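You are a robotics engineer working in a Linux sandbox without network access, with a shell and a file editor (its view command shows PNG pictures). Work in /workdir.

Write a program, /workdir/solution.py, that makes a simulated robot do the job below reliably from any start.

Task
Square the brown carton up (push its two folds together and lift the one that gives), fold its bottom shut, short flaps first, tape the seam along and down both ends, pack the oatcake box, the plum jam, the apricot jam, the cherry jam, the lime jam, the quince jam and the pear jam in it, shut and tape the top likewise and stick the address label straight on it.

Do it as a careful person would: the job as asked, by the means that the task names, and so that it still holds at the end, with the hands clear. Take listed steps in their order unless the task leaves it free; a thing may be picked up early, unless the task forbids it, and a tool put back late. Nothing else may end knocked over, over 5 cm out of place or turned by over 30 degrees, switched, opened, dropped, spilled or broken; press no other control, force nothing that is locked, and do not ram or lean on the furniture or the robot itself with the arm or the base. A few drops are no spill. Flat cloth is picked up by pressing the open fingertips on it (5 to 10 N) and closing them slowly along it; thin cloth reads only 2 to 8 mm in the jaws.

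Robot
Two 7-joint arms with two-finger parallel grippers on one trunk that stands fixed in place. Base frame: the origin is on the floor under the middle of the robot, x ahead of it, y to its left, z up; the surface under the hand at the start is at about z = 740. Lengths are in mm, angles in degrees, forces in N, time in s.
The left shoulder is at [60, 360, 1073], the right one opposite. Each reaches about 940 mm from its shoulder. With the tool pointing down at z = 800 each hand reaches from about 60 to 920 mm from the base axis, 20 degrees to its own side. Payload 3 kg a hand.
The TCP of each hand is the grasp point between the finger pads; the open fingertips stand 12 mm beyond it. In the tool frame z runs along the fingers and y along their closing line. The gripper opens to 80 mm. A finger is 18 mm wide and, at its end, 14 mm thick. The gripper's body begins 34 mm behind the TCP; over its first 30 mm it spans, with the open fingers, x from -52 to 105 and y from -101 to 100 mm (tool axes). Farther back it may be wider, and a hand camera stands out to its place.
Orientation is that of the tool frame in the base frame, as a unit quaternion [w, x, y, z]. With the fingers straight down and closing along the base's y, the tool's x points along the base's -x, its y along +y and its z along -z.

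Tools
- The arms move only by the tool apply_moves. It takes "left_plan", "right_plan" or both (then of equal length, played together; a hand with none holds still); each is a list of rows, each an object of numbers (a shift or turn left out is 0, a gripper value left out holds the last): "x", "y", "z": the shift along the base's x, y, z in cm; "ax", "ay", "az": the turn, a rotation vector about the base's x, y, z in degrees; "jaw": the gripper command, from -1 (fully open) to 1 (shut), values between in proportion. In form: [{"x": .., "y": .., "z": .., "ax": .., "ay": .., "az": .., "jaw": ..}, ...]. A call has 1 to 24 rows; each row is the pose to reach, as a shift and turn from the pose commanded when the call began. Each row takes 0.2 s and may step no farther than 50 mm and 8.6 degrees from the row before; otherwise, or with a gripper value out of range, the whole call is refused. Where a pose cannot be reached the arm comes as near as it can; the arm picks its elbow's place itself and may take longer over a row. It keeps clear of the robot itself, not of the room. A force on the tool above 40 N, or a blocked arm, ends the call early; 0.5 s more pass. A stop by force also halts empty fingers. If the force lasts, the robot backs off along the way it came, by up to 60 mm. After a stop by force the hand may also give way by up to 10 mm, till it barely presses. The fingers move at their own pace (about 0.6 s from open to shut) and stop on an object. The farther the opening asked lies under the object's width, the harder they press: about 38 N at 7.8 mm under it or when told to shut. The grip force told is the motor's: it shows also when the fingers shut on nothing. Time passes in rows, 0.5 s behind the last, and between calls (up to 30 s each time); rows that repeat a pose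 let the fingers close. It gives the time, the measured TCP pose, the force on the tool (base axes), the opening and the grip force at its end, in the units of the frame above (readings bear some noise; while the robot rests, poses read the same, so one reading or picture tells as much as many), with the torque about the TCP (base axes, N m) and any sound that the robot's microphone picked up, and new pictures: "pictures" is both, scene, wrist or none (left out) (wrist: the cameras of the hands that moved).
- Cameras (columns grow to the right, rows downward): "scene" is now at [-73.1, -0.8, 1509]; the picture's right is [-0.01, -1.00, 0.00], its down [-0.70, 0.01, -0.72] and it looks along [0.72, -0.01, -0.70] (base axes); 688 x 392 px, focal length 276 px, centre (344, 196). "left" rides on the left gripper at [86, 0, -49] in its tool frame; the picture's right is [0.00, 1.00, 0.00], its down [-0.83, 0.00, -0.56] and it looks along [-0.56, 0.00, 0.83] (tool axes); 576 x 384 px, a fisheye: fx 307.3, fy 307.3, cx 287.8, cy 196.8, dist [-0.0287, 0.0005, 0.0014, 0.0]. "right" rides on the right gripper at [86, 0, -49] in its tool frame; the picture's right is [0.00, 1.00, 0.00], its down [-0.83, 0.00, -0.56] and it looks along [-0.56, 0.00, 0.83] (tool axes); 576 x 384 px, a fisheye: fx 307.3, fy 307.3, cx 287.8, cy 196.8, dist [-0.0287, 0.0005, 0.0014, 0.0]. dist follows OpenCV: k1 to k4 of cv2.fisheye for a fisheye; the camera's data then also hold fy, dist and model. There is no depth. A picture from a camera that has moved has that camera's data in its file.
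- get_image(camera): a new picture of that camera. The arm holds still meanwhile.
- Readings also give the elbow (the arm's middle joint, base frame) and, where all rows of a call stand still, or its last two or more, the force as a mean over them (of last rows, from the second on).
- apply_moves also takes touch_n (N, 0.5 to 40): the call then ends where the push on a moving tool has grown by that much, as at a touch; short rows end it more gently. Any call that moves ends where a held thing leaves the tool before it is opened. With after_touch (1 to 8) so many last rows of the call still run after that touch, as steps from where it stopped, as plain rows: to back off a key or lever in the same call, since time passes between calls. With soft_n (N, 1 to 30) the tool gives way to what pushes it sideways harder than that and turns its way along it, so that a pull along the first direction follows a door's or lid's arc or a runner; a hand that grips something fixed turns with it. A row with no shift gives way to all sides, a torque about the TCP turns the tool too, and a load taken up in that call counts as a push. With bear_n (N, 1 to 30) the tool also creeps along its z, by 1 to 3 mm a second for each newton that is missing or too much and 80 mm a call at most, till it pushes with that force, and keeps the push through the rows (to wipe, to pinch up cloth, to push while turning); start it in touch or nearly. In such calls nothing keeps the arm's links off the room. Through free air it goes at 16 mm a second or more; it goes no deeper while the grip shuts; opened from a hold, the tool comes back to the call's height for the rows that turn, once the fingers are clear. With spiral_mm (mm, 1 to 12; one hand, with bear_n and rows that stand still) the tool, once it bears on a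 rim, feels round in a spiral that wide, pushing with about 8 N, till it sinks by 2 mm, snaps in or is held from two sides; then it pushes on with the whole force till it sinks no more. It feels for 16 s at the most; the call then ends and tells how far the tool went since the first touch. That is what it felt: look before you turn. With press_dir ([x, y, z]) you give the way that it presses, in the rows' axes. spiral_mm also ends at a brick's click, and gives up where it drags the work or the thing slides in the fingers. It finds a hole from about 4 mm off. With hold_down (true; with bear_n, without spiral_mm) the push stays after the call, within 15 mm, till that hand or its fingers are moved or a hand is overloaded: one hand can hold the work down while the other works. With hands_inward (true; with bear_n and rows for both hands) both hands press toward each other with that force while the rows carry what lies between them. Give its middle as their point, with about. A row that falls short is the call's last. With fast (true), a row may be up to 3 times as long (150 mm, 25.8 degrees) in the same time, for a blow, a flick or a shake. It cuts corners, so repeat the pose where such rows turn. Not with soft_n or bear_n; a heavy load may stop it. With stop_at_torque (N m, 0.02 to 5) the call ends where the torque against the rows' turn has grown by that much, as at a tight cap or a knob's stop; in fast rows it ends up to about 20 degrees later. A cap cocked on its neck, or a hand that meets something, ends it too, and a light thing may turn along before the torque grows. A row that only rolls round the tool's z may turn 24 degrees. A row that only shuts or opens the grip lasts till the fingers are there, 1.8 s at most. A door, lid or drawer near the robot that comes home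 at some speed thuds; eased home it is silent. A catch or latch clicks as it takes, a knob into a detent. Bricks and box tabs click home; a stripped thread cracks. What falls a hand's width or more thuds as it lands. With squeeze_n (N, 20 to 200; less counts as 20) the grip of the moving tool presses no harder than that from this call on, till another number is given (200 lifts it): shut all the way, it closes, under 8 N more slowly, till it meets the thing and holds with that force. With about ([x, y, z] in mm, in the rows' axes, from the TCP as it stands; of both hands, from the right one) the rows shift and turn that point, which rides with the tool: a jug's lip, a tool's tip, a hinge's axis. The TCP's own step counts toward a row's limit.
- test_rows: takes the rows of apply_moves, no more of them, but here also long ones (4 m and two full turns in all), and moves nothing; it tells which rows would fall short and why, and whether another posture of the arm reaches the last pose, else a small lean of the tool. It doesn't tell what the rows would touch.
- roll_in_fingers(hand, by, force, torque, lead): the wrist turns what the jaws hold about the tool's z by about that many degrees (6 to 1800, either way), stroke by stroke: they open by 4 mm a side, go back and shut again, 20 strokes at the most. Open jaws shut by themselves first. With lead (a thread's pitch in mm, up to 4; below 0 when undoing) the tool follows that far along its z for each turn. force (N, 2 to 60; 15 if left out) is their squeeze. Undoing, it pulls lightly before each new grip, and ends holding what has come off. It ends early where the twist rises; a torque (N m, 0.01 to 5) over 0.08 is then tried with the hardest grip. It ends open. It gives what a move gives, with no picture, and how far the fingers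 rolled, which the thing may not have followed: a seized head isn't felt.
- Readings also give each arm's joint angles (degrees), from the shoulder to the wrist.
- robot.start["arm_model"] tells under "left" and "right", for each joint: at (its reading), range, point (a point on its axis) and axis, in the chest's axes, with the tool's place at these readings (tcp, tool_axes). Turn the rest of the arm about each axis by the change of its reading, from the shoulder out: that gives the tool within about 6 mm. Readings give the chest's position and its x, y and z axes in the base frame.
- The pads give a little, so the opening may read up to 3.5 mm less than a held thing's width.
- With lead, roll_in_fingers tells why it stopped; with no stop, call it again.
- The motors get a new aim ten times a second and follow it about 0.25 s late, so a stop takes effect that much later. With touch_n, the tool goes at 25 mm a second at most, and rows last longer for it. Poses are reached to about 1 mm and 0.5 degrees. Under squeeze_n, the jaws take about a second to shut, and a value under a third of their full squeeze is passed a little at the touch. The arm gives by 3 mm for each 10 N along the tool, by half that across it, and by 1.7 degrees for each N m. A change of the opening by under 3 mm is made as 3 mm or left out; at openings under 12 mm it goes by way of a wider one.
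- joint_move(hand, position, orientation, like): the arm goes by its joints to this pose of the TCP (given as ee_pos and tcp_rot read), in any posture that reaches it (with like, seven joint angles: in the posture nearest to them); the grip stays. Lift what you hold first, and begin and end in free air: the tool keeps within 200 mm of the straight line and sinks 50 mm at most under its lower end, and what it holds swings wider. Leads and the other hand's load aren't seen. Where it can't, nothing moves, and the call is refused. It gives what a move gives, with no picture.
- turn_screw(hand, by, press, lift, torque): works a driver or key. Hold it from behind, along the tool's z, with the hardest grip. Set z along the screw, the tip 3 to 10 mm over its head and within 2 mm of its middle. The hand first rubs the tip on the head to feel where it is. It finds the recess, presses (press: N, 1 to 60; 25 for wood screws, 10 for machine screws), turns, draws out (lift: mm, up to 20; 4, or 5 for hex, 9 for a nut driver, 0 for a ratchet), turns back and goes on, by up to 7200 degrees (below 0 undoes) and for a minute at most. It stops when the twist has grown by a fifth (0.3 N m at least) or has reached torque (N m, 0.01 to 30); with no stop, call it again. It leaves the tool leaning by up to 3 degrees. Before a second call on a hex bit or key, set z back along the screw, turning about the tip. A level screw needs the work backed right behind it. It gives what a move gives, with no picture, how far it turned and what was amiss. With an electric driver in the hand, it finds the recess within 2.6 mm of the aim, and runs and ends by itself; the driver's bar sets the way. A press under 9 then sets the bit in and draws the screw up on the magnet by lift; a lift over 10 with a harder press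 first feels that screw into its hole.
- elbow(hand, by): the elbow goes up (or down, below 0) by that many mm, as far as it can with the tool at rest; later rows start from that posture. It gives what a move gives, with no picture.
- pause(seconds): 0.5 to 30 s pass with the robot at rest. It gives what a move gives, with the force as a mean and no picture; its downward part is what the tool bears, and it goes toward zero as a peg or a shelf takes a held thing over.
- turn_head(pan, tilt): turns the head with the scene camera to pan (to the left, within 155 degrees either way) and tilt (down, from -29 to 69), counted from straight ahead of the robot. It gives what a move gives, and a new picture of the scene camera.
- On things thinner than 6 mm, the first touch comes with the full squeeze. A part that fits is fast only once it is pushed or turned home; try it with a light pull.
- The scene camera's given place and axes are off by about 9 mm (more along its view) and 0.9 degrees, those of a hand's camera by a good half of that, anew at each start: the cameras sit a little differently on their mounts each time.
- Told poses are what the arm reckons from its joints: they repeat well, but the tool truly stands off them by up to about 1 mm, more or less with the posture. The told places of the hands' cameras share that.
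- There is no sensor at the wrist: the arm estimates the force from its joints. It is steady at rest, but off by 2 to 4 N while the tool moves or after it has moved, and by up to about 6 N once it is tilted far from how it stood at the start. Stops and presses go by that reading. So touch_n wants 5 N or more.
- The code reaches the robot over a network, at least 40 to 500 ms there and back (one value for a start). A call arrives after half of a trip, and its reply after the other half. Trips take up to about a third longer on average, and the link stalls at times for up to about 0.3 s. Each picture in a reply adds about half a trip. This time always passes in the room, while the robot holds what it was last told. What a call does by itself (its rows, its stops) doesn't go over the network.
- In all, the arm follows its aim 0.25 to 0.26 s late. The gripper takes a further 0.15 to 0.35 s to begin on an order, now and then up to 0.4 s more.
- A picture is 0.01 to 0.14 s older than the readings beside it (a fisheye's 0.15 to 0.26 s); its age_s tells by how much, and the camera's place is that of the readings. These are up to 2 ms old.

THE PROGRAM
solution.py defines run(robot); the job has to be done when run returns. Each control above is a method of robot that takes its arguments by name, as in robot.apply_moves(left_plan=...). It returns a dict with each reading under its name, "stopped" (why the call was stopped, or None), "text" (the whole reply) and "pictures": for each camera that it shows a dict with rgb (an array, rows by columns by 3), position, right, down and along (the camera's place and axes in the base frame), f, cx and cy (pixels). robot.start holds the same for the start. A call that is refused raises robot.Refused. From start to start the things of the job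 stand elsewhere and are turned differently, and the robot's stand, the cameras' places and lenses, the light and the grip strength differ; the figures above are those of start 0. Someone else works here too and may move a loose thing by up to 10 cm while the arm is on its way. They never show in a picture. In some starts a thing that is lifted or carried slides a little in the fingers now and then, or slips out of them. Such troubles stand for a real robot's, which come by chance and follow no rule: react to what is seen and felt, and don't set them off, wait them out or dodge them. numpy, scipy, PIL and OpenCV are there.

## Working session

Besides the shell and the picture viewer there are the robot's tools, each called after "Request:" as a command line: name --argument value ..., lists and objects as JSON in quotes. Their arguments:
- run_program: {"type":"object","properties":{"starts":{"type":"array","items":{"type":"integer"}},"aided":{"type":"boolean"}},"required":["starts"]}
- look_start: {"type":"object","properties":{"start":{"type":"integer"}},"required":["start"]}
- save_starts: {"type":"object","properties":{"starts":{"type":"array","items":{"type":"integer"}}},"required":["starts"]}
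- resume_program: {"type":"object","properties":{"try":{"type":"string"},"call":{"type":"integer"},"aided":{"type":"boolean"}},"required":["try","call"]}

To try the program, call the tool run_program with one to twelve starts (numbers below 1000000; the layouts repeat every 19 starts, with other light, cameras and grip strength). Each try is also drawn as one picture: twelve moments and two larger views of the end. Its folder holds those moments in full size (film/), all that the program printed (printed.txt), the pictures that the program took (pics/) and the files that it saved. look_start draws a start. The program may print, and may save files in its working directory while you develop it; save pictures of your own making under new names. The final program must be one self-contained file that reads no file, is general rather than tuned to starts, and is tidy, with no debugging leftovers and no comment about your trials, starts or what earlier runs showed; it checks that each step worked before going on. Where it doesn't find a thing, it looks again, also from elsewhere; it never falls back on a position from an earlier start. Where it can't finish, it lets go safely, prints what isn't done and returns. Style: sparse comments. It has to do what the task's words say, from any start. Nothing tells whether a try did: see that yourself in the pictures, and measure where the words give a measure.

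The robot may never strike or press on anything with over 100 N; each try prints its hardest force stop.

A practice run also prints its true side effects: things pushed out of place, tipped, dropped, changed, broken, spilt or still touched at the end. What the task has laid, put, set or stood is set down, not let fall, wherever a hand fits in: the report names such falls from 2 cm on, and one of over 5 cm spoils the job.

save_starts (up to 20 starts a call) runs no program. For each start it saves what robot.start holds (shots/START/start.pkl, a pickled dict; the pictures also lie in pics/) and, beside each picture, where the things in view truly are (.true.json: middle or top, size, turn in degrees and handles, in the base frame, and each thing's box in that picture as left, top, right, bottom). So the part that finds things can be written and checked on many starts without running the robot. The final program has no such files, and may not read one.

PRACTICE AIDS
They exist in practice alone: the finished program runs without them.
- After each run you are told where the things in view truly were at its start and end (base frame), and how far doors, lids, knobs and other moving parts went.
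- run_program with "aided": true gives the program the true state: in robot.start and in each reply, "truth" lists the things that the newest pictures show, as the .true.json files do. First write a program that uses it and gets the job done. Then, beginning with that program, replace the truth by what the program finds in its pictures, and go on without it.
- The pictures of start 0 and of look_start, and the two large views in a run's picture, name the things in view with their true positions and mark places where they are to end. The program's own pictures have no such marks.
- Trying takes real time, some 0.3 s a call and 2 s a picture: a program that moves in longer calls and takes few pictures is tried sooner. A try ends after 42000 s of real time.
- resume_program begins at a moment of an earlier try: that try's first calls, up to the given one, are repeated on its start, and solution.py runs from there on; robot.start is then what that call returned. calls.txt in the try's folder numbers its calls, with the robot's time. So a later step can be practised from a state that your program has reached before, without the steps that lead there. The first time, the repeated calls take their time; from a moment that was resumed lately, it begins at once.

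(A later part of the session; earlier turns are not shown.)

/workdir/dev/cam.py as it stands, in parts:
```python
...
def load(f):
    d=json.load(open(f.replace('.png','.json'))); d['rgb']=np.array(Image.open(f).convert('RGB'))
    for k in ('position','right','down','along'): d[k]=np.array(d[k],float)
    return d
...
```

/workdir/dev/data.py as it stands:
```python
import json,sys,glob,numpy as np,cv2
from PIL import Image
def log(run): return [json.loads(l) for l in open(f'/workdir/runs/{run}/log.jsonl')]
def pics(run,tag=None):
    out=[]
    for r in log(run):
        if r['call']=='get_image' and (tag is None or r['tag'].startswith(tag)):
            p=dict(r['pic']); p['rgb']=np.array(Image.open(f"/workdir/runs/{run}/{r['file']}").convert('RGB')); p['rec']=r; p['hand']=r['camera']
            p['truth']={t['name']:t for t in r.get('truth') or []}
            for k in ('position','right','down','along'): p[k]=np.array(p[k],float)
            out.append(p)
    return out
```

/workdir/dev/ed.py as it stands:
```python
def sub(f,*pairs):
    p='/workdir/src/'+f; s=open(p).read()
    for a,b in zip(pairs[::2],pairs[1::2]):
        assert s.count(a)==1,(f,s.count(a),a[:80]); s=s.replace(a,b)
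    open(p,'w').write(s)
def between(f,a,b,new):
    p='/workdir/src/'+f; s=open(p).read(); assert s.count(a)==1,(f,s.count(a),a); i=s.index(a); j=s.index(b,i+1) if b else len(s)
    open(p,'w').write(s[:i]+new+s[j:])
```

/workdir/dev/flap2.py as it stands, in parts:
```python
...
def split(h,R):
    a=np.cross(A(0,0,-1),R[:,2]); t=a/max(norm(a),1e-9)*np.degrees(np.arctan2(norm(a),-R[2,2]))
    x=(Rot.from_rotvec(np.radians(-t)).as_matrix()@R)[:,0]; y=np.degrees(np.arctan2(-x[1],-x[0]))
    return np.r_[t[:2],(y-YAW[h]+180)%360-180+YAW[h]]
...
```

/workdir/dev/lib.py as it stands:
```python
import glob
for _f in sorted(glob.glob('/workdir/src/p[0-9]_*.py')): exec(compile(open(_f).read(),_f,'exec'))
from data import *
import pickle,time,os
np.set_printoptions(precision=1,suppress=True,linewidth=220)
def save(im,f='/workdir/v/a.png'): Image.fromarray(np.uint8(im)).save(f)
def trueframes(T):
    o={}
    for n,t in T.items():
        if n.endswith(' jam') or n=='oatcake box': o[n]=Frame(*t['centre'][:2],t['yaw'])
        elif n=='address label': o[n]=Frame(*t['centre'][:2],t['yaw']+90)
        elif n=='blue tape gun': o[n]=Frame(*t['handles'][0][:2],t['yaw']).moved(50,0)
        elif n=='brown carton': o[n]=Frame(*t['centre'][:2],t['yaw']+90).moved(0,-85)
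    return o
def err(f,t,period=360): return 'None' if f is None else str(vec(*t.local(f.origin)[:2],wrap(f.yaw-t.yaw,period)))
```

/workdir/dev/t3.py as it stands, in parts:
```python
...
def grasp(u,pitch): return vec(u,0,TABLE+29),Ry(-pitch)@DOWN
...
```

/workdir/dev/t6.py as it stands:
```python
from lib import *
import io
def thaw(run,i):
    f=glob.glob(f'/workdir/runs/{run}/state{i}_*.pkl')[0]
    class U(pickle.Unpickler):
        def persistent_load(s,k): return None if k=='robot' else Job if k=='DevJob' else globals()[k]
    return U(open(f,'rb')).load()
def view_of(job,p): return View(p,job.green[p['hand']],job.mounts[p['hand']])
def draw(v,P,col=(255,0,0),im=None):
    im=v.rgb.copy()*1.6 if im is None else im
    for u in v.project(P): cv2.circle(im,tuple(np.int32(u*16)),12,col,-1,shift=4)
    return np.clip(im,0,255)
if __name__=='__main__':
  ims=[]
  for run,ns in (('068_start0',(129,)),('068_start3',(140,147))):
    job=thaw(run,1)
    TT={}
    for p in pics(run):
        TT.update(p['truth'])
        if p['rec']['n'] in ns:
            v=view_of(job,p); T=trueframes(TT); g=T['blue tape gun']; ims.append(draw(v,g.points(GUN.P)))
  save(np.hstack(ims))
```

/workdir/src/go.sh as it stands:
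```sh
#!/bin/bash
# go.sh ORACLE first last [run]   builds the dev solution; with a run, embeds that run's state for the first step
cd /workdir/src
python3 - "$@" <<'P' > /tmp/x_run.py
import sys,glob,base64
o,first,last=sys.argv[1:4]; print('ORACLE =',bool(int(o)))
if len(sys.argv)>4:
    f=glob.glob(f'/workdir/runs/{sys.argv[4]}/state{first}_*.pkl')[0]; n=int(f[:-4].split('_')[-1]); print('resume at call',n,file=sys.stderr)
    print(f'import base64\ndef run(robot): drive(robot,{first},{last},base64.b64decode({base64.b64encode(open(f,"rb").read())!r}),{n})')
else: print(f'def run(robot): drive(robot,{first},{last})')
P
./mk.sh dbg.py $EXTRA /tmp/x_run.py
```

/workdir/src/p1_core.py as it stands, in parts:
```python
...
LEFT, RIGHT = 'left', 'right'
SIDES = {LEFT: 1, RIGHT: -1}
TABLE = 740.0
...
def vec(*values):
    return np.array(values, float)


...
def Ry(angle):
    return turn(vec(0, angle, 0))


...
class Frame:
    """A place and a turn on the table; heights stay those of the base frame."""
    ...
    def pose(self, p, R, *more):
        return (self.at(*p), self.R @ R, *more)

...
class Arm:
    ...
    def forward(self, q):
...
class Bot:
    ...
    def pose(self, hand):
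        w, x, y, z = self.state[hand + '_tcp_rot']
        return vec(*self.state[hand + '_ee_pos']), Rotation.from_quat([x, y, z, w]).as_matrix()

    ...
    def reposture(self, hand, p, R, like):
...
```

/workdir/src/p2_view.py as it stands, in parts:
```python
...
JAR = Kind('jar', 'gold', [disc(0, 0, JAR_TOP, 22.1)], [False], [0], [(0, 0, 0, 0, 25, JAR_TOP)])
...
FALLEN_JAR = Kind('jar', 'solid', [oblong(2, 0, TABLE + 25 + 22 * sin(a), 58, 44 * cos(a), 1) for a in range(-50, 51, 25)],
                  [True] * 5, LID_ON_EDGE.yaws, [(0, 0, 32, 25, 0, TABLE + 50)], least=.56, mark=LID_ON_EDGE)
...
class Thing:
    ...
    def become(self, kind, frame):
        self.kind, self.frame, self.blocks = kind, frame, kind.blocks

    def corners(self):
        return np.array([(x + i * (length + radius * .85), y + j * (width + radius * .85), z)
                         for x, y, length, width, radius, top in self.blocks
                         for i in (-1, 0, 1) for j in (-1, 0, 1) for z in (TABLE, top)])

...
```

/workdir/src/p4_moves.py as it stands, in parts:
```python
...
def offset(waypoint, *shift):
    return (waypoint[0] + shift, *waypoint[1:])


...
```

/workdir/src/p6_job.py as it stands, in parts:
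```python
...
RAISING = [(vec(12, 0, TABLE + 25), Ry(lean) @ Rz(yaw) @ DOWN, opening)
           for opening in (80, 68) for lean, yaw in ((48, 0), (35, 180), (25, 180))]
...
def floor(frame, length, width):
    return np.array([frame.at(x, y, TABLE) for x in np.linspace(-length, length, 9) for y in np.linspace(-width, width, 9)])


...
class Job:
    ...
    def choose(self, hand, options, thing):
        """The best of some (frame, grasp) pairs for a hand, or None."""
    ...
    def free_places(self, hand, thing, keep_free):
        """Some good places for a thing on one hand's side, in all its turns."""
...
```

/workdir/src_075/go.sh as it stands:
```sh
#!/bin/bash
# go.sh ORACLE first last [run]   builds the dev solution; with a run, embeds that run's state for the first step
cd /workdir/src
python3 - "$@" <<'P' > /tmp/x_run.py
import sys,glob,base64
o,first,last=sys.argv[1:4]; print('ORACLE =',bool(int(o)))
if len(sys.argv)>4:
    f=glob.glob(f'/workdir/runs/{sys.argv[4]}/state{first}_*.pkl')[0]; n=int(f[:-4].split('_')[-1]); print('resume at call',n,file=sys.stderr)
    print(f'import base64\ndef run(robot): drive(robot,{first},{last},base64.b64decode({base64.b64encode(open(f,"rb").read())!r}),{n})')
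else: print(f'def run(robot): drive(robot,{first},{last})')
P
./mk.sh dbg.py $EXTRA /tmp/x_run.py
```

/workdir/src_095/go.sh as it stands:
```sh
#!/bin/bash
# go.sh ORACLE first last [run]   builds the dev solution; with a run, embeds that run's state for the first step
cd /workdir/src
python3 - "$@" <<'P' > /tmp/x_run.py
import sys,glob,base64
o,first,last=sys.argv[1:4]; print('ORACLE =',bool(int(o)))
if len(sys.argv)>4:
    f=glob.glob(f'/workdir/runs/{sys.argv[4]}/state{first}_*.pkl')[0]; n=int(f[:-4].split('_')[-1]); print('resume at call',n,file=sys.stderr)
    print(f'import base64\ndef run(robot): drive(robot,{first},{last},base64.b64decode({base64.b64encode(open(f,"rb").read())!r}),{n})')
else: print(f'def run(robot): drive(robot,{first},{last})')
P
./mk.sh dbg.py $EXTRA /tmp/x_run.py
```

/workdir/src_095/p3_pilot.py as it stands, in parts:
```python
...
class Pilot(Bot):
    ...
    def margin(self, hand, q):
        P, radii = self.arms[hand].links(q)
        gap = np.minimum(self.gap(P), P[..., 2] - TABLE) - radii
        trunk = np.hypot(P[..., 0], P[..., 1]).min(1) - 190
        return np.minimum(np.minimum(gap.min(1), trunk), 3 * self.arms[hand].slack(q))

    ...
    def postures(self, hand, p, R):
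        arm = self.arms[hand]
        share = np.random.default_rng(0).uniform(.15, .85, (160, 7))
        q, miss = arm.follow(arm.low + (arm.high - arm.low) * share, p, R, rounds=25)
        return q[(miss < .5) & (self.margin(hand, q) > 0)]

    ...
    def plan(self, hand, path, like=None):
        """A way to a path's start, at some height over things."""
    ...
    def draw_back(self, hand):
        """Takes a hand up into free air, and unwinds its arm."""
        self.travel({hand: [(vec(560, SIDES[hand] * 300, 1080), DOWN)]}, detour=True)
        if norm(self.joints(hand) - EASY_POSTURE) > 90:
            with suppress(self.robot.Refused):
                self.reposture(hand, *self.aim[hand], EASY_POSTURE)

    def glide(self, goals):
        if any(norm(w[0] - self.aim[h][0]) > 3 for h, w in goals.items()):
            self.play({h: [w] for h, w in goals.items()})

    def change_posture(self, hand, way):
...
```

View /workdir/v/a.png

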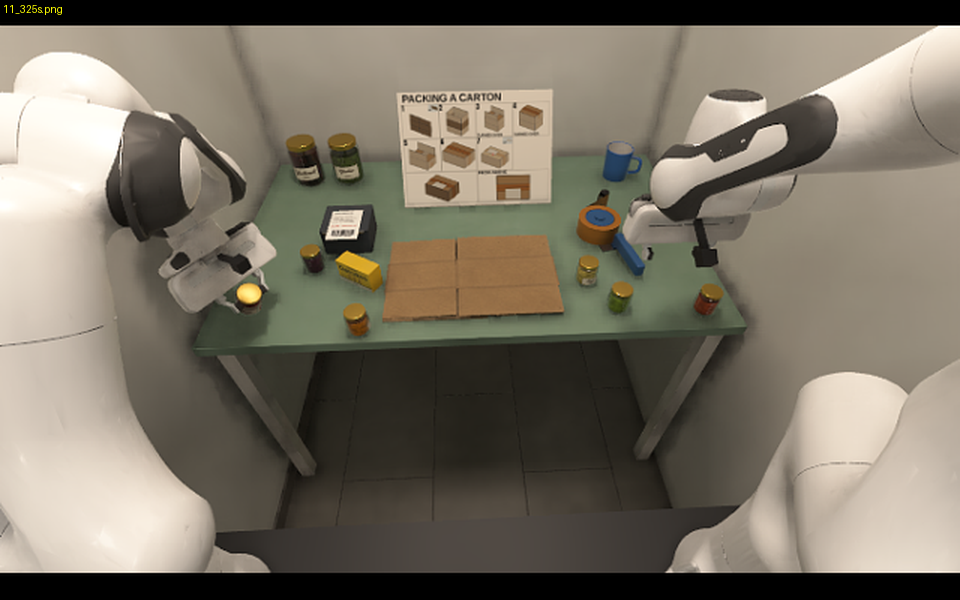

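```bash
cd /workdir/dev; cat > t77.py <<'E'
from t6 import *
run='100_start57'; job=thaw(run,1); bot=job.bot; R={r['n']:r for r in log(run) if 'left_joint angles' in r}
bot.state=R[156]; bot.aim={h:bot.pose(h) for h in SIDES}
T={t.name:t for t in bot.things}; T['quince jam'].frame=Frame(584,-531,0); jar=T['cherry jam']; jar.become(FALLEN_JAR,Frame(638,350,204))
_,A,o=g=RAISING[1]; print(jar.frame.pose(*g)[1],bot.pose(LEFT)[1]); bot.things.remove(jar); bot.load[LEFT]=(jar.corners()-g[0])@A
jar.become(JAR,jar.frame); grasp=(vec(0,0,TABLE+44),Ry(-90)@A,o)
places=job.free_places(LEFT,jar,floor(job.work,110,200))
f,_=job.choose(LEFT,[(f,(*grasp[:2],67)) for f in places],jar); print(f.origin,f.yaw)
for z in 45,88:
    path=[f.pose(*offset(grasp[:2],0,0,k)) for k in (z,0,z)]; w=bot.plan(LEFT,path); print(z,w.margin,w.plain,w.top[0],w.entry[0],w.entry[1][:,2],len(w.arc)); print(w.postures)
q=vec(*R[157]['left_joint angles']); Q=w.postures[0]
B=q+(Q-q)*np.linspace(0,1,11)[:,None]; print(np.c_[B,bot.arms[LEFT].forward(B)[0],bot.margin(LEFT,B)]); print(R[158]['left_joint angles'])
E
python3 t77.py
```

```text
[[-0.7 -0.4  0.5]
 [-0.3  0.9  0.2]
 [-0.6  0.  -0.8]] [[-0.8 -0.4  0.4]
 [-0.4  0.9  0.2]
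 [-0.4  0.  -0.9]]
[584. 393.   0.] 210.0
45 30.398317758807348 10.08036894435702 [627.3 346.6 889. ] [584. 393. 889.] [-0.7 -0.4 -0.6] 15
[[ 20.   51.7 -41.5  83.4  37.2 114.2  -0.1]
 [ 19.8  51.6 -41.3  83.4  37.1 114.1  -0. ]
 [ 19.7  51.5 -41.   83.4  36.9 114.    0.1]
 [ 19.2  51.2 -40.3  83.5  36.5 113.7   0.4]
 [ 18.5  50.7 -39.2  83.6  35.9 113.3   0.9]]
88 30.24537900990467 10.117145215052346 [627.3 346.6 892. ] [584. 393. 892.] [-0.7 -0.4 -0.6] 15
[[ 20.1  51.5 -41.7  83.4  37.1 114.4  -0. ]
 [ 19.9  51.3 -41.4  83.4  37.  114.3   0.1]
 [ 19.8  51.3 -41.2  83.4  36.9 114.2   0.2]
 [ 19.2  50.9 -40.4  83.5  36.4 114.    0.5]
 [ 18.5  50.4 -39.2  83.6  35.7 113.5   1. ]]
[[ 26.3  16.5 -26.6 136.6 -29.1   7.1  54.2 627.4 346.2 893.  112.2]
 [ 25.7  20.  -28.1 131.3 -22.5  17.8  48.8 634.  393.2 880.4 113.2]
 [ 25.1  23.5 -29.6 126.  -15.9  28.6  43.4 631.9 431.4 870.7  98.2]
 [ 24.4  27.  -31.1 120.6  -9.2  39.3  37.9 623.9 458.9 863.5  84.2]
 [ 23.8  30.5 -32.6 115.3  -2.6  50.   32.5 613.2 475.1 858.6  71.5]
 [ 23.2  34.  -34.1 110.    4.   60.8  27.1 602.2 480.2 856.2  60.2]
 [ 22.6  37.5 -35.6 104.7  10.6  71.5  21.7 592.9 475.4 856.4  50.7]
 [ 21.9  41.  -37.1  99.4  17.3  82.2  16.2 586.5 462.2 859.7  42.9]
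 [ 21.3  44.5 -38.7  94.   23.9  92.9  10.8 583.3 442.6 866.5  37. ]
 [ 20.7  48.  -40.2  88.7  30.5 103.7   5.4 582.7 418.8 877.2  33.1]
 [ 20.1  51.5 -41.7  83.4  37.1 114.4  -0.  584.  393.  892.   31.3]]
[10.0, 33.8, -28.2, 109.6, 37.0, 75.2, 15.9]
```

```bash
cd /workdir/dev; sed -i 's/RAISING\[1\]/RAISING[2]/' t77.py; python3 t77.py
```

```text
[[-0.8 -0.4  0.4]
 [-0.4  0.9  0.2]
 [-0.4  0.  -0.9]] [[-0.8 -0.4  0.4]
 [-0.4  0.9  0.2]
 [-0.4  0.  -0.9]]
[584. 393.   0.] 210.0
45 13.198709361487598 -9.507258554126565 [627.3 346.6 893.3] [584.  393.  893.3] [-0.8 -0.5 -0.4] 0
[[ 15.3  59.  -40.9  72.6  39.8 127.3   0.5]
 [ 15.3  59.  -40.9  72.6  39.8 127.3   0.5]
 [ 14.8  58.6 -40.   72.7  39.3 127.    0.9]
 [ 14.7  58.5 -39.7  72.7  39.2 126.9   1. ]
 [ 14.5  58.3 -39.4  72.8  38.9 126.8   1.1]]
88 13.198709361487598 -9.507258554126565 [627.3 346.6 893.3] [584.  393.  893.3] [-0.8 -0.5 -0.4] 0
[[ 15.3  59.  -40.9  72.6  39.8 127.3   0.5]
 [ 15.3  59.  -40.9  72.6  39.8 127.3   0.5]
 [ 14.8  58.6 -40.   72.7  39.3 127.    0.9]
 [ 14.7  58.5 -39.7  72.7  39.2 126.9   1. ]
 [ 14.5  58.3 -39.4  72.8  38.9 126.8   1.1]]
[[ 26.3  16.5 -26.6 136.6 -29.1   7.1  54.2 627.4 346.2 893.  112.2]
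 [ 25.2  20.7 -28.  130.2 -22.2  19.1  48.8 636.5 399.5 878.7 110.7]
 [ 24.1  25.  -29.5 123.8 -15.3  31.1  43.5 634.8 442.3 867.8  93. ]
 [ 23.   29.2 -30.9 117.4  -8.4  43.2  38.1 626.4 472.2 859.8  76.5]
 [ 21.9  33.5 -32.3 111.   -1.5  55.2  32.7 614.8 488.5 854.4  61.5]
 [ 20.8  37.7 -33.7 104.6   5.4  67.2  27.3 603.4 491.9 851.7  48.2]
 [ 19.7  42.  -35.2  98.2  12.3  79.2  22.  594.1 484.2 852.   37. ]
 [ 18.6  46.2 -36.6  91.8  19.1  91.3  16.6 588.1 467.6 855.8  27.8]
 [ 17.5  50.5 -38.   85.4  26.  103.3  11.2 585.  445.  863.8  21. ]
 [ 16.4  54.7 -39.5  79.   32.9 115.3   5.9 584.1 419.2 876.2  16.6]
 [ 15.3  59.  -40.9  72.6  39.8 127.3   0.5 584.  393.  893.3  14.8]]
[10.0, 33.8, -28.2, 109.6, 37.0, 75.2, 15.9]
```

```bash
cd /workdir/dev; python3 - <<'E'
from data import *
import os,collections
c=collections.Counter()
for run in sorted(os.listdir('/workdir/runs')):
    if run<'070': continue
    try: L=log(run)
    except Exception: continue
    for r in L:
        if r['call']=='joint_move': c['joint']+=1; c[r['where'].split('>travel')[0].split('>')[-1].split(':')[0]+' '+r['tag'][:9]]+=1
        if 'leant' in r.get('note','') or 'blocked' in r.get('note',''): print(run,r['n'],r['call'],r['tag'],r['where'][-60:],r['note'][:90])
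print(c.most_common())
E
```

```text
070_start11 128 apply_moves standing it bottom up stand:1300>tumble:1296>play:231 the right wrist leant on something, up to 42 N / stopped in row 5 (right hand): the arm wa
071_start0 239 apply_moves turning it over tumble:1490>play:237 the left forearm leant on something, up to 21 N / stopped in row 4 (left hand): the arm wa
071_start0 240 apply_moves turning it over tumble:1496>back_out:1434>shift:263>play:237 the left forearm leant on something, up to 26 N / stopped in row 2 (left hand): the arm wa
071_start0 241 apply_moves turning it over tumble:1496>back_out:1434>shift:263>play:237 the left forearm leant on something, up to 35 N / hardest press of base, trunk or arm so f
071_start0 242 apply_moves turning it over tumble:1496>back_out:1434>shift:263>play:237 the left forearm leant on something, up to 17 N / hardest press of base, trunk or arm so f
071_start0 243 apply_moves turning it over tumble:1497>inspect:1176>travel:727>play:237 the left forearm leant on something, up to 10 N / hardest press of base, trunk or arm so f
071_start0 301 apply_moves packing nexpr>:1589>handle:1270>stow:1600>put:1243>feel:273>play:237 the left forearm leant on something, up to 44 N / hardest press of base, trunk or arm so f
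071_start0 302 apply_moves packing :1589><genexpr>:1589>handle:1270>stow:1600>put:1245>play:237 the left forearm leant on something, up to 7 N / hardest press of base, trunk or arm so fa
071_start0 322 apply_moves packing nexpr>:1589>handle:1270>stow:1600>put:1243>feel:273>play:237 the left forearm leant on something, up to 44 N / hardest press of base, trunk or arm so f
071_start0 323 apply_moves packing :1589><genexpr>:1589>handle:1270>stow:1600>put:1245>play:237 the left forearm leant on something, up to 14 N / hardest press of base, trunk or arm so f
071_start0 346 apply_moves packing nexpr>:1589>handle:1270>stow:1600>put:1243>feel:273>play:237 the left forearm leant on something, up to 42 N / hardest press of base, trunk or arm so f
071_start0 347 apply_moves packing :1589><genexpr>:1589>handle:1270>stow:1600>put:1245>play:237 the left forearm leant on something, up to 10 N / hardest press of base, trunk or arm so f
071_start11 143 apply_moves standing it bottom up tumble:1496>back_out:1434>shift:263>play:237 the right wrist leant on something, up to 19 N / stopped in row 9 (right hand): the arm wa
071_start11 144 apply_moves standing it bottom up tumble:1497>inspect:1176>travel:732>play:237 the right wrist leant on something, up to 36 N / stopped in row 3 (right hand): the arm wa
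072_start0 405 joint_move sticking the label on el:1651>begin:1449>travel:740>take_posture:752>reposture:291 the left forearm leant on something, up to 55 N / stopped (left hand): the arm was blocked
075_start7 456 apply_moves taping the top tape:1557>run_tape:1588>play:237 the left forearm leant on something, up to 4 N
075_start7 460 apply_moves taping the top tape:1557>run_tape:1592>play:237 the left forearm leant on something, up to 52 N / hardest press of base, trunk or arm so f
077_start14 266 apply_moves taping the bottom :1448>put_on_table:1306>put:1286>feel:274>play:1866>play:238 the right forearm leant on something, up to 45 N / hardest press of base, trunk or arm so 
077_start14 267 apply_moves taping the bottom 17>errand:1448>put_on_table:1306>put:1288>play:1866>play:238 the right forearm leant on something, up to 15 N / hardest press of base, trunk or arm so 
077_start14 270 apply_moves taping the bottom :1448>put_on_table:1306>put:1286>feel:274>play:1866>play:238 the right forearm leant on something, up to 45 N / hardest press of base, trunk or arm so 
077_start14 271 apply_moves taping the bottom 17>errand:1448>put_on_table:1306>put:1288>play:1866>play:238 the right forearm leant on something, up to 14 N / hardest press of base, trunk or arm so 
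081_start9 437 apply_moves taping the top tape:1591>run_tape:1631>play:237 the left forearm leant on something, up to 53 N / stopped in row 1 (left hand): the arm wa
100_start57 158 joint_move fall le:1424>put:1399>travel:783>change_posture:810>reposture:295 the left wrist leant on something, up to 37 N / stopped (left hand): the arm was blocked; 
[('joint', 518), ('put making ro', 97), ('pick packing', 94), ('begin turning i', 39), ('put packing', 37), ('get_ready taping th', 30), ('begin standing ', 28), ('begin taping th', 25), ('begin squaring ', 22), ('pick making ro', 19), ('begin sticking ', 18), ('pick taping th', 13), ('put taping th', 8), ('reposture ', 8), ('look_over making ro', 7), ('look_over drawing t', 7), ('errand fall', 6), ('pick fall', 6), ('inspect shutting ', 5), ('put fall', 4), ('draw_back fall', 4), ('reposture fall', 4), ('begin shutting ', 3), ('inspect standing ', 3), ('look_at ', 3), ('peel_label sticking ', 3), ('look_at fall', 3), ('put turning i', 2), ('inspect taping th', 2), ('draw_back making ro', 2), ('draw_back taping th', 2), ('draw_back ', 2), ('shots ', 2), ('put ', 2), ('stand_up ', 2), ('stand_up fall', 2), ('pick turning i', 1), ('pick ', 1), ('reposture making ro', 1), ('look_at packing', 1)]
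```

```bash
cd /workdir/dev; cat > e.py <<'E'
from ed import *
sub('p3_pilot.py',
"""            with suppress(self.robot.Refused):
                self.reposture(hand, *way.entry[:2], like)
                return True
""","""            try:
                with suppress(self.robot.Refused):
                    self.reposture(hand, *way.entry[:2], like)
                    return True
            except Stopped:
                return False
""")
E
python3 e.py; cd ../src; ./go.sh 0 8 99 095_start51
```

```text
resume at call 256
```

Request:
resume_program --try "095_start51" --call 256 --aided true

```text
start 51: the program ran to its end; ended at 1309 s after 333 calls; force stops 0; side effects: none; picture: runs/101_start51/film.png
truly, at the start (base frame, mm): oatcake box middle [619.0, 498.0, 770.0], turned 0.0 degrees; brown carton inside top [624.0, 156.0, 828.0], turned -67.0 degrees; plum jam middle [716.0, 402.0, 772.0], turned -44.0 degrees; apricot jam middle [744.0, 553.0, 772.0], turned -98.0 degrees; cherry jam middle [951.0, 234.0, 772.0], turned -174.0 degrees; lime jam middle [592.0, -159.0, 772.0], turned 46.0 degrees; quince jam middle [584.0, -283.0, 772.0], turned 22.0 degrees; pear jam middle [756.0, -166.0, 772.0], turned -54.0 degrees; address label middle [877.0, 376.0, 815.0], turned -98.0 degrees; brown carton back bottom flap middle [644.0, -20.0, 752.0], turned to 0.0 degrees (shut 90.0, open 0.0); brown carton front bottom flap middle [578.0, 137.0, 742.0], turned to 0.0 degrees (shut 90.0, open 0.0); brown carton left bottom flap middle [568.0, 171.0, 749.0], turned to 0.0 degrees (shut 90.0, open 0.0); brown carton back wall middle [730.0, 17.0, 752.0], turned to 178.0 degrees (shut 90.0, open 0.0); brown carton left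 wall middle [651.0, 206.0, 749.0], turned to 2.0 degrees (shut 90.0, open 0.0); brown carton back top flap middle [817.0, 53.0, 752.0], turned to 0.0 degrees (shut 90.0, open 0.0)
truly, at the end (base frame, mm): brown carton middle [705.0, -42.0, 792.0], turned -100.0 degrees; address label middle [663.0, -33.0, 845.0], turned 170.0 degrees; brown carton right top flap middle [606.0, -104.0, 839.0], turned to 89.9 degrees (shut 90.0, open 0.0); brown carton right wall middle [598.0, -147.0, 792.0], turned to 89.9 degrees (shut 90.0, open 0.0); brown carton back top flap middle [576.0, -19.0, 843.0], turned to 90.2 degrees (shut 90.0, open 0.0); brown carton front top flap middle [662.0, -34.0, 843.0], turned to 90.2 degrees (shut 90.0, open 0.0); brown carton back wall middle [534.0, -12.0, 792.0], turned to 90.1 degrees (shut 90.0, open 0.0); brown carton left top flap middle [633.0, 51.0, 839.0], turned to 89.9 degrees (shut 90.0, open 0.0); brown carton left wall middle [640.0, 93.0, 792.0], turned to 89.9 degrees (shut 90.0, open 0.0); blue tape gun middle [838.0, -278.0, 769.0], turned 13.0 degrees; label feeder middle [902.0, 372.0, 777.0], turned -98.0 degrees
truly, parts that move: brown carton back bottom flap turns from 90 (shut) to 0 (open) degrees: 0 at the start, 0 to 90.3 on the way, 90 at the end; brown carton front bottom flap turns from 90 (shut) to 0 (open) degrees: 0 at the start, 0 to 90.3 on the way, 90 at the end; brown carton left bottom flap turns from 90 (shut) to 0 (open) degrees: 0 at the start, 0 to 101.7 on the way, 89.7 at the end; brown carton back wall turns from 90 (shut) to 0 (open) degrees: 178 at the start, 45.3 to 178 on the way, 90.1 at the end; brown carton left wall turns from 90 (shut) to 0 (open) degrees: 2 at the start, 2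 to 134.7 on the way, 89.9 at the end; brown carton back top flap turns from 90 (shut) to 0 (open) degrees: 0 at the start, -40 to 90.3 on the way, 90.2 at the end; brown carton left top flap turns from 90 (shut) to 0 (open) degrees: 0 at the start, -112.7 to 101.9 on the way, 89.9 at the end; brown carton front top flap turns from 90 (shut) to 0 (open) degrees: 0 at the start, -41.9 to 90.3 on the way, 90.2 at the end
done 589 707
```

```bash
cd /workdir/dev; python3 lg.py 101_start51 'FALLEN|REFIND|FAIL|left the tool' | cut -c1-170; cd ../src; ./go.sh 0 8 99 095_start55
```

```text
309 REFIND cherry jam True  moved 7.3 err [-0.3  0.2  0. ]
353 REFIND quince jam True  moved 70.1 err [-1.2 -1.5  0. ]
379 travel:783>change_posture:807>play:237 heard: thud / row 7 (right hand): the held thing left the tool
383 FALLEN pear jam True (576, -286, 108) true [573.0, -286.0, 765.0] scores [0.86, 0.33]
386 FALLEN pear jam True (571, -285, 102) true [573.0, -286.0, 765.0] scores [0.87, 0.23]
403 FALLEN pear jam True (599, -368, 150) true [598.0, -370.0, 765.0] scores [0.91, 0.36]
407 FALLEN pear jam True (596, -369, 150) true [598.0, -370.0, 765.0] scores [0.94, 0.22]
556 REFIND label False  moved 0.0 err [52.5 -0.3 -0.3]
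589 REFIND label False  moved 0.0 err [-439.3  139.8  -88.3]resume at call 238
```

Request:
resume_program --try "095_start55" --call 238 --aided true

```text
start 55: the program ran to its end; ended at 1098 s after 273 calls; force stops 0; side effects: none; picture: runs/102_start55/film.png
truly, at the start (base frame, mm): brown carton middle [673.0, 122.0, 742.0], turned -85.0 degrees; oatcake box middle [714.0, 481.0, 770.0], turned 71.0 degrees; brown carton inside top [629.0, 118.0, 828.0], turned -85.0 degrees; plum jam middle [614.0, 305.0, 772.0], turned -117.0 degrees; apricot jam middle [632.0, 418.0, 772.0], turned -79.0 degrees; cherry jam middle [704.0, 311.0, 772.0], turned 168.0 degrees; lime jam middle [598.0, -223.0, 772.0], turned 133.0 degrees; quince jam middle [613.0, -436.0, 772.0], turned -84.0 degrees; pear jam middle [715.0, -196.0, 772.0], turned -102.0 degrees; address label middle [908.0, 235.0, 815.0], turned -86.0 degrees; brown carton left bottom flap middle [581.0, 149.0, 749.0], turned to 0.0 degrees (shut 90.0, open 0.0); brown carton left wall middle [670.0, 157.0, 749.0], turned to 2.0 degrees (shut 90.0, open 0.0); brown carton back bottom flap middle [595.0, -56.0, 752.0], turned to 0.0 degrees (shut 90.0, open 0.0); brown carton front bottom flap middle [580.0, 114.0, 742.0], turned to 0.0 degrees (shut 90.0, open 0.0); brown carton left top flap middle [760.0, 165.0, 749.0], turned to 0.0 degrees (shut 90.0, open 0.0); brown carton back wall middle [688.0, -47.0, 752.0], turned to 178.0 degrees (shut 90.0, open 0.0)
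truly, at the end (base frame, mm): brown carton middle [709.0, -46.0, 792.0], turned -101.0 degrees; address label middle [669.0, -42.0, 845.0], turned 170.0 degrees; brown carton right top flap middle [609.0, -107.0, 839.0], turned to 89.8 degrees (shut 90.0, open 0.0); brown carton right wall middle [601.0, -150.0, 792.0], turned to 89.8 degrees (shut 90.0, open 0.0); brown carton back top flap middle [581.0, -22.0, 843.0], turned to 90.1 degrees (shut 90.0, open 0.0); brown carton front top flap middle [667.0, -38.0, 843.0], turned to 90.1 degrees (shut 90.0, open 0.0); brown carton back wall middle [538.0, -14.0, 792.0], turned to 90.2 degrees (shut 90.0, open 0.0); brown carton left wall middle [646.0, 90.0, 792.0], turned to 89.8 degrees (shut 90.0, open 0.0); brown carton left top flap middle [638.0, 47.0, 839.0], turned to 89.8 degrees (shut 90.0, open 0.0); blue tape gun middle [832.0, -364.0, 769.0], turned 28.0 degrees
truly, parts that move: brown carton left bottom flap turns from 90 (shut) to 0 (open) degrees: 0 at the start, 0 to 102 on the way, 89.7 at the end; brown carton left wall turns from 90 (shut) to 0 (open) degrees: 2 at the start, 2 to 134.9 on the way, 89.8 at the end; brown carton back bottom flap turns from 90 (shut) to 0 (open) degrees: 0 at the start, 0 to 90.1 on the way, 90 at the end; brown carton front bottom flap turns from 90 (shut) to 0 (open) degrees: 0 at the start, 0 to 90.1 on the way, 90 at the end; brown carton left top flap turns from 90 (shut) to 0 (open) degrees: 0 at the start, -111.3 to 101.8 on the way, 89.8 at the end; brown carton back wall turns from 90 (shut) to 0 (open) degrees: 178 at the start, 45.1 to 178 on the way, 90.2 at the end; brown carton back top flap turns from 90 (shut) to 0 (open) degrees: 0 at the start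, -39.2 to 90.1 on the way, 90.1 at the end; brown carton front top flap turns from 90 (shut) to 0 (open) degrees: 0 at the start, -41.2 to 90.2 on the way, 90.1 at the end
done 511 619
```

```bash
cd /workdir/dev; python3 lg.py 102_start55 'FALLEN|REFIND|FAIL|left the tool|LYING' | cut -c1-170; cd ../src; ./go.sh 0 5 99 095_start53
```

```text
245 take:1395>shift:267>play:237 row 6 (left hand): the held thing left the tool
249 REFIND oatcake box True  moved 5.3 err [-0.8  1.2 -0.4]
478 REFIND label False  moved 0.0 err [48.8 -0.6  0.2]
511 REFIND label False  moved 0.0 err [-313.3  188.2  -75.8]resume at call 180
```

Request:
resume_program --try "095_start53" --call 180 --aided true

```text
start 53: the program ran to its end; ended at 646 s after 94 calls; force stops 1, the hardest at 40 N; side effects: none; picture: runs/103_start53/film.png
truly, at the start (base frame, mm): oatcake box middle [783.0, 423.0, 770.0], turned 158.0 degrees; brown carton inside top [652.0, 97.0, 828.0], turned -78.0 degrees; plum jam middle [661.0, 293.0, 772.0], turned 42.0 degrees; apricot jam middle [663.0, 401.0, 772.0], turned 167.0 degrees; cherry jam middle [781.0, 303.0, 772.0], turned -119.0 degrees; lime jam middle [650.0, -226.0, 772.0], turned 106.0 degrees; quince jam middle [674.0, -336.0, 772.0], turned 67.0 degrees; pear jam middle [736.0, -227.0, 772.0], turned -77.0 degrees; address label middle [941.0, 284.0, 815.0], turned -77.0 degrees; brown carton back bottom flap middle [638.0, -79.0, 752.0], turned to 0.0 degrees (shut 90.0, open 0.0); brown carton back wall middle [730.0, -60.0, 752.0], turned to 178.0 degrees (shut 90.0, open 0.0); brown carton left bottom flap middle [600.0, 122.0, 749.0], turned to 0.0 degrees (shut 90.0, open 0.0); brown carton back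 top flap middle [822.0, -41.0, 752.0], turned to 0.0 degrees (shut 90.0, open 0.0); brown carton front bottom flap middle [603.0, 87.0, 742.0], turned to 0.0 degrees (shut 90.0, open 0.0); brown carton left wall middle [688.0, 140.0, 749.0], turned to 2.0 degrees (shut 90.0, open 0.0); blue tape gun middle [906.0, -331.0, 769.0], turned 9.0 degrees
truly, at the end (base frame, mm): brown carton middle [758.0, -75.0, 792.0], turned -101.0 degrees; oatcake box middle [783.0, 423.0, 770.0], turned 158.0 degrees; brown carton inside top [672.0, -59.0, 748.0], turned -101.0 degrees; plum jam middle [686.0, 514.0, 772.0], turned 42.0 degrees; apricot jam middle [663.0, 401.0, 772.0], turned 167.0 degrees; cherry jam middle [733.0, 322.0, 772.0], turned -119.0 degrees; lime jam middle [638.0, -445.0, 772.0], turned 106.0 degrees; quince jam middle [782.0, -456.0, 772.0], turned 37.0 degrees; pear jam middle [711.0, -480.0, 772.0], turned -77.0 degrees; address label middle [941.0, 284.0, 815.0], turned -77.0 degrees; brown carton right top flap middle [643.0, -214.0, 862.0], turned to -58.0 degrees (shut 90.0, open 0.0); brown carton right wall middle [650.0, -178.0, 792.0], turned to 89.9 degrees (shut 90.0, open 0.0); brown carton back top flap middle [588.0, -43.0, 886.0], turned to 0.9 degrees (shut 90.0, open 0.0); brown carton front top flap middle [758.0, -75.0, 886.0], turned to 0.2 degrees (shut 90.0, open 0.0); brown carton left top flap middle [702.0, 97.0, 861.0], turned to -58.8 degrees (shut 90.0, open 0.0); brown carton right bottom flap middle [658.0, -136.0, 746.0], turned to 89.9 degrees (shut 90.0, open 0.0)
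truly, parts that move: brown carton back bottom flap turns from 90 (shut) to 0 (open) degrees: 0 at the start, 0 to 90.3 on the way, 90.2 at the end; brown carton back wall turns from 90 (shut) to 0 (open) degrees: 178 at the start, 45 to 178 on the way, 90.1 at the end; brown carton left bottom flap turns from 90 (shut) to 0 (open) degrees: 0 at the start, 0 to 101.9 on the way, 89.9 at the end; brown carton back top flap turns from 90 (shut) to 0 (open) degrees: 0 at the start, -1.1 to 1 on the way, 0.9 at the end; brown carton front bottom flap turns from 90 (shut) to 0 (open) degrees: 0 at the start, 0 to 90.3 on the way, 90.2 at the end; brown carton left wall turns from 90 (shut) to 0 (open) degrees: 2 at the start, 2 to 135 on the way, 89.9 at the end; brown carton left top flap turns from 90 (shut) to 0 (open) degrees: 0 at the start, -113 to 0 on the way, -58.8 at the end; brown carton front top flap turns from 90 (shut) to 0 (open) degrees: 0 at the start, 0 to 1.3 on the way, 0.2 at the end
FAIL 7 spreading the top flaps 272 spread:1799>perform:1635>begin:1624>travel:787>require:31 Trouble('no safe way for the arm')
```

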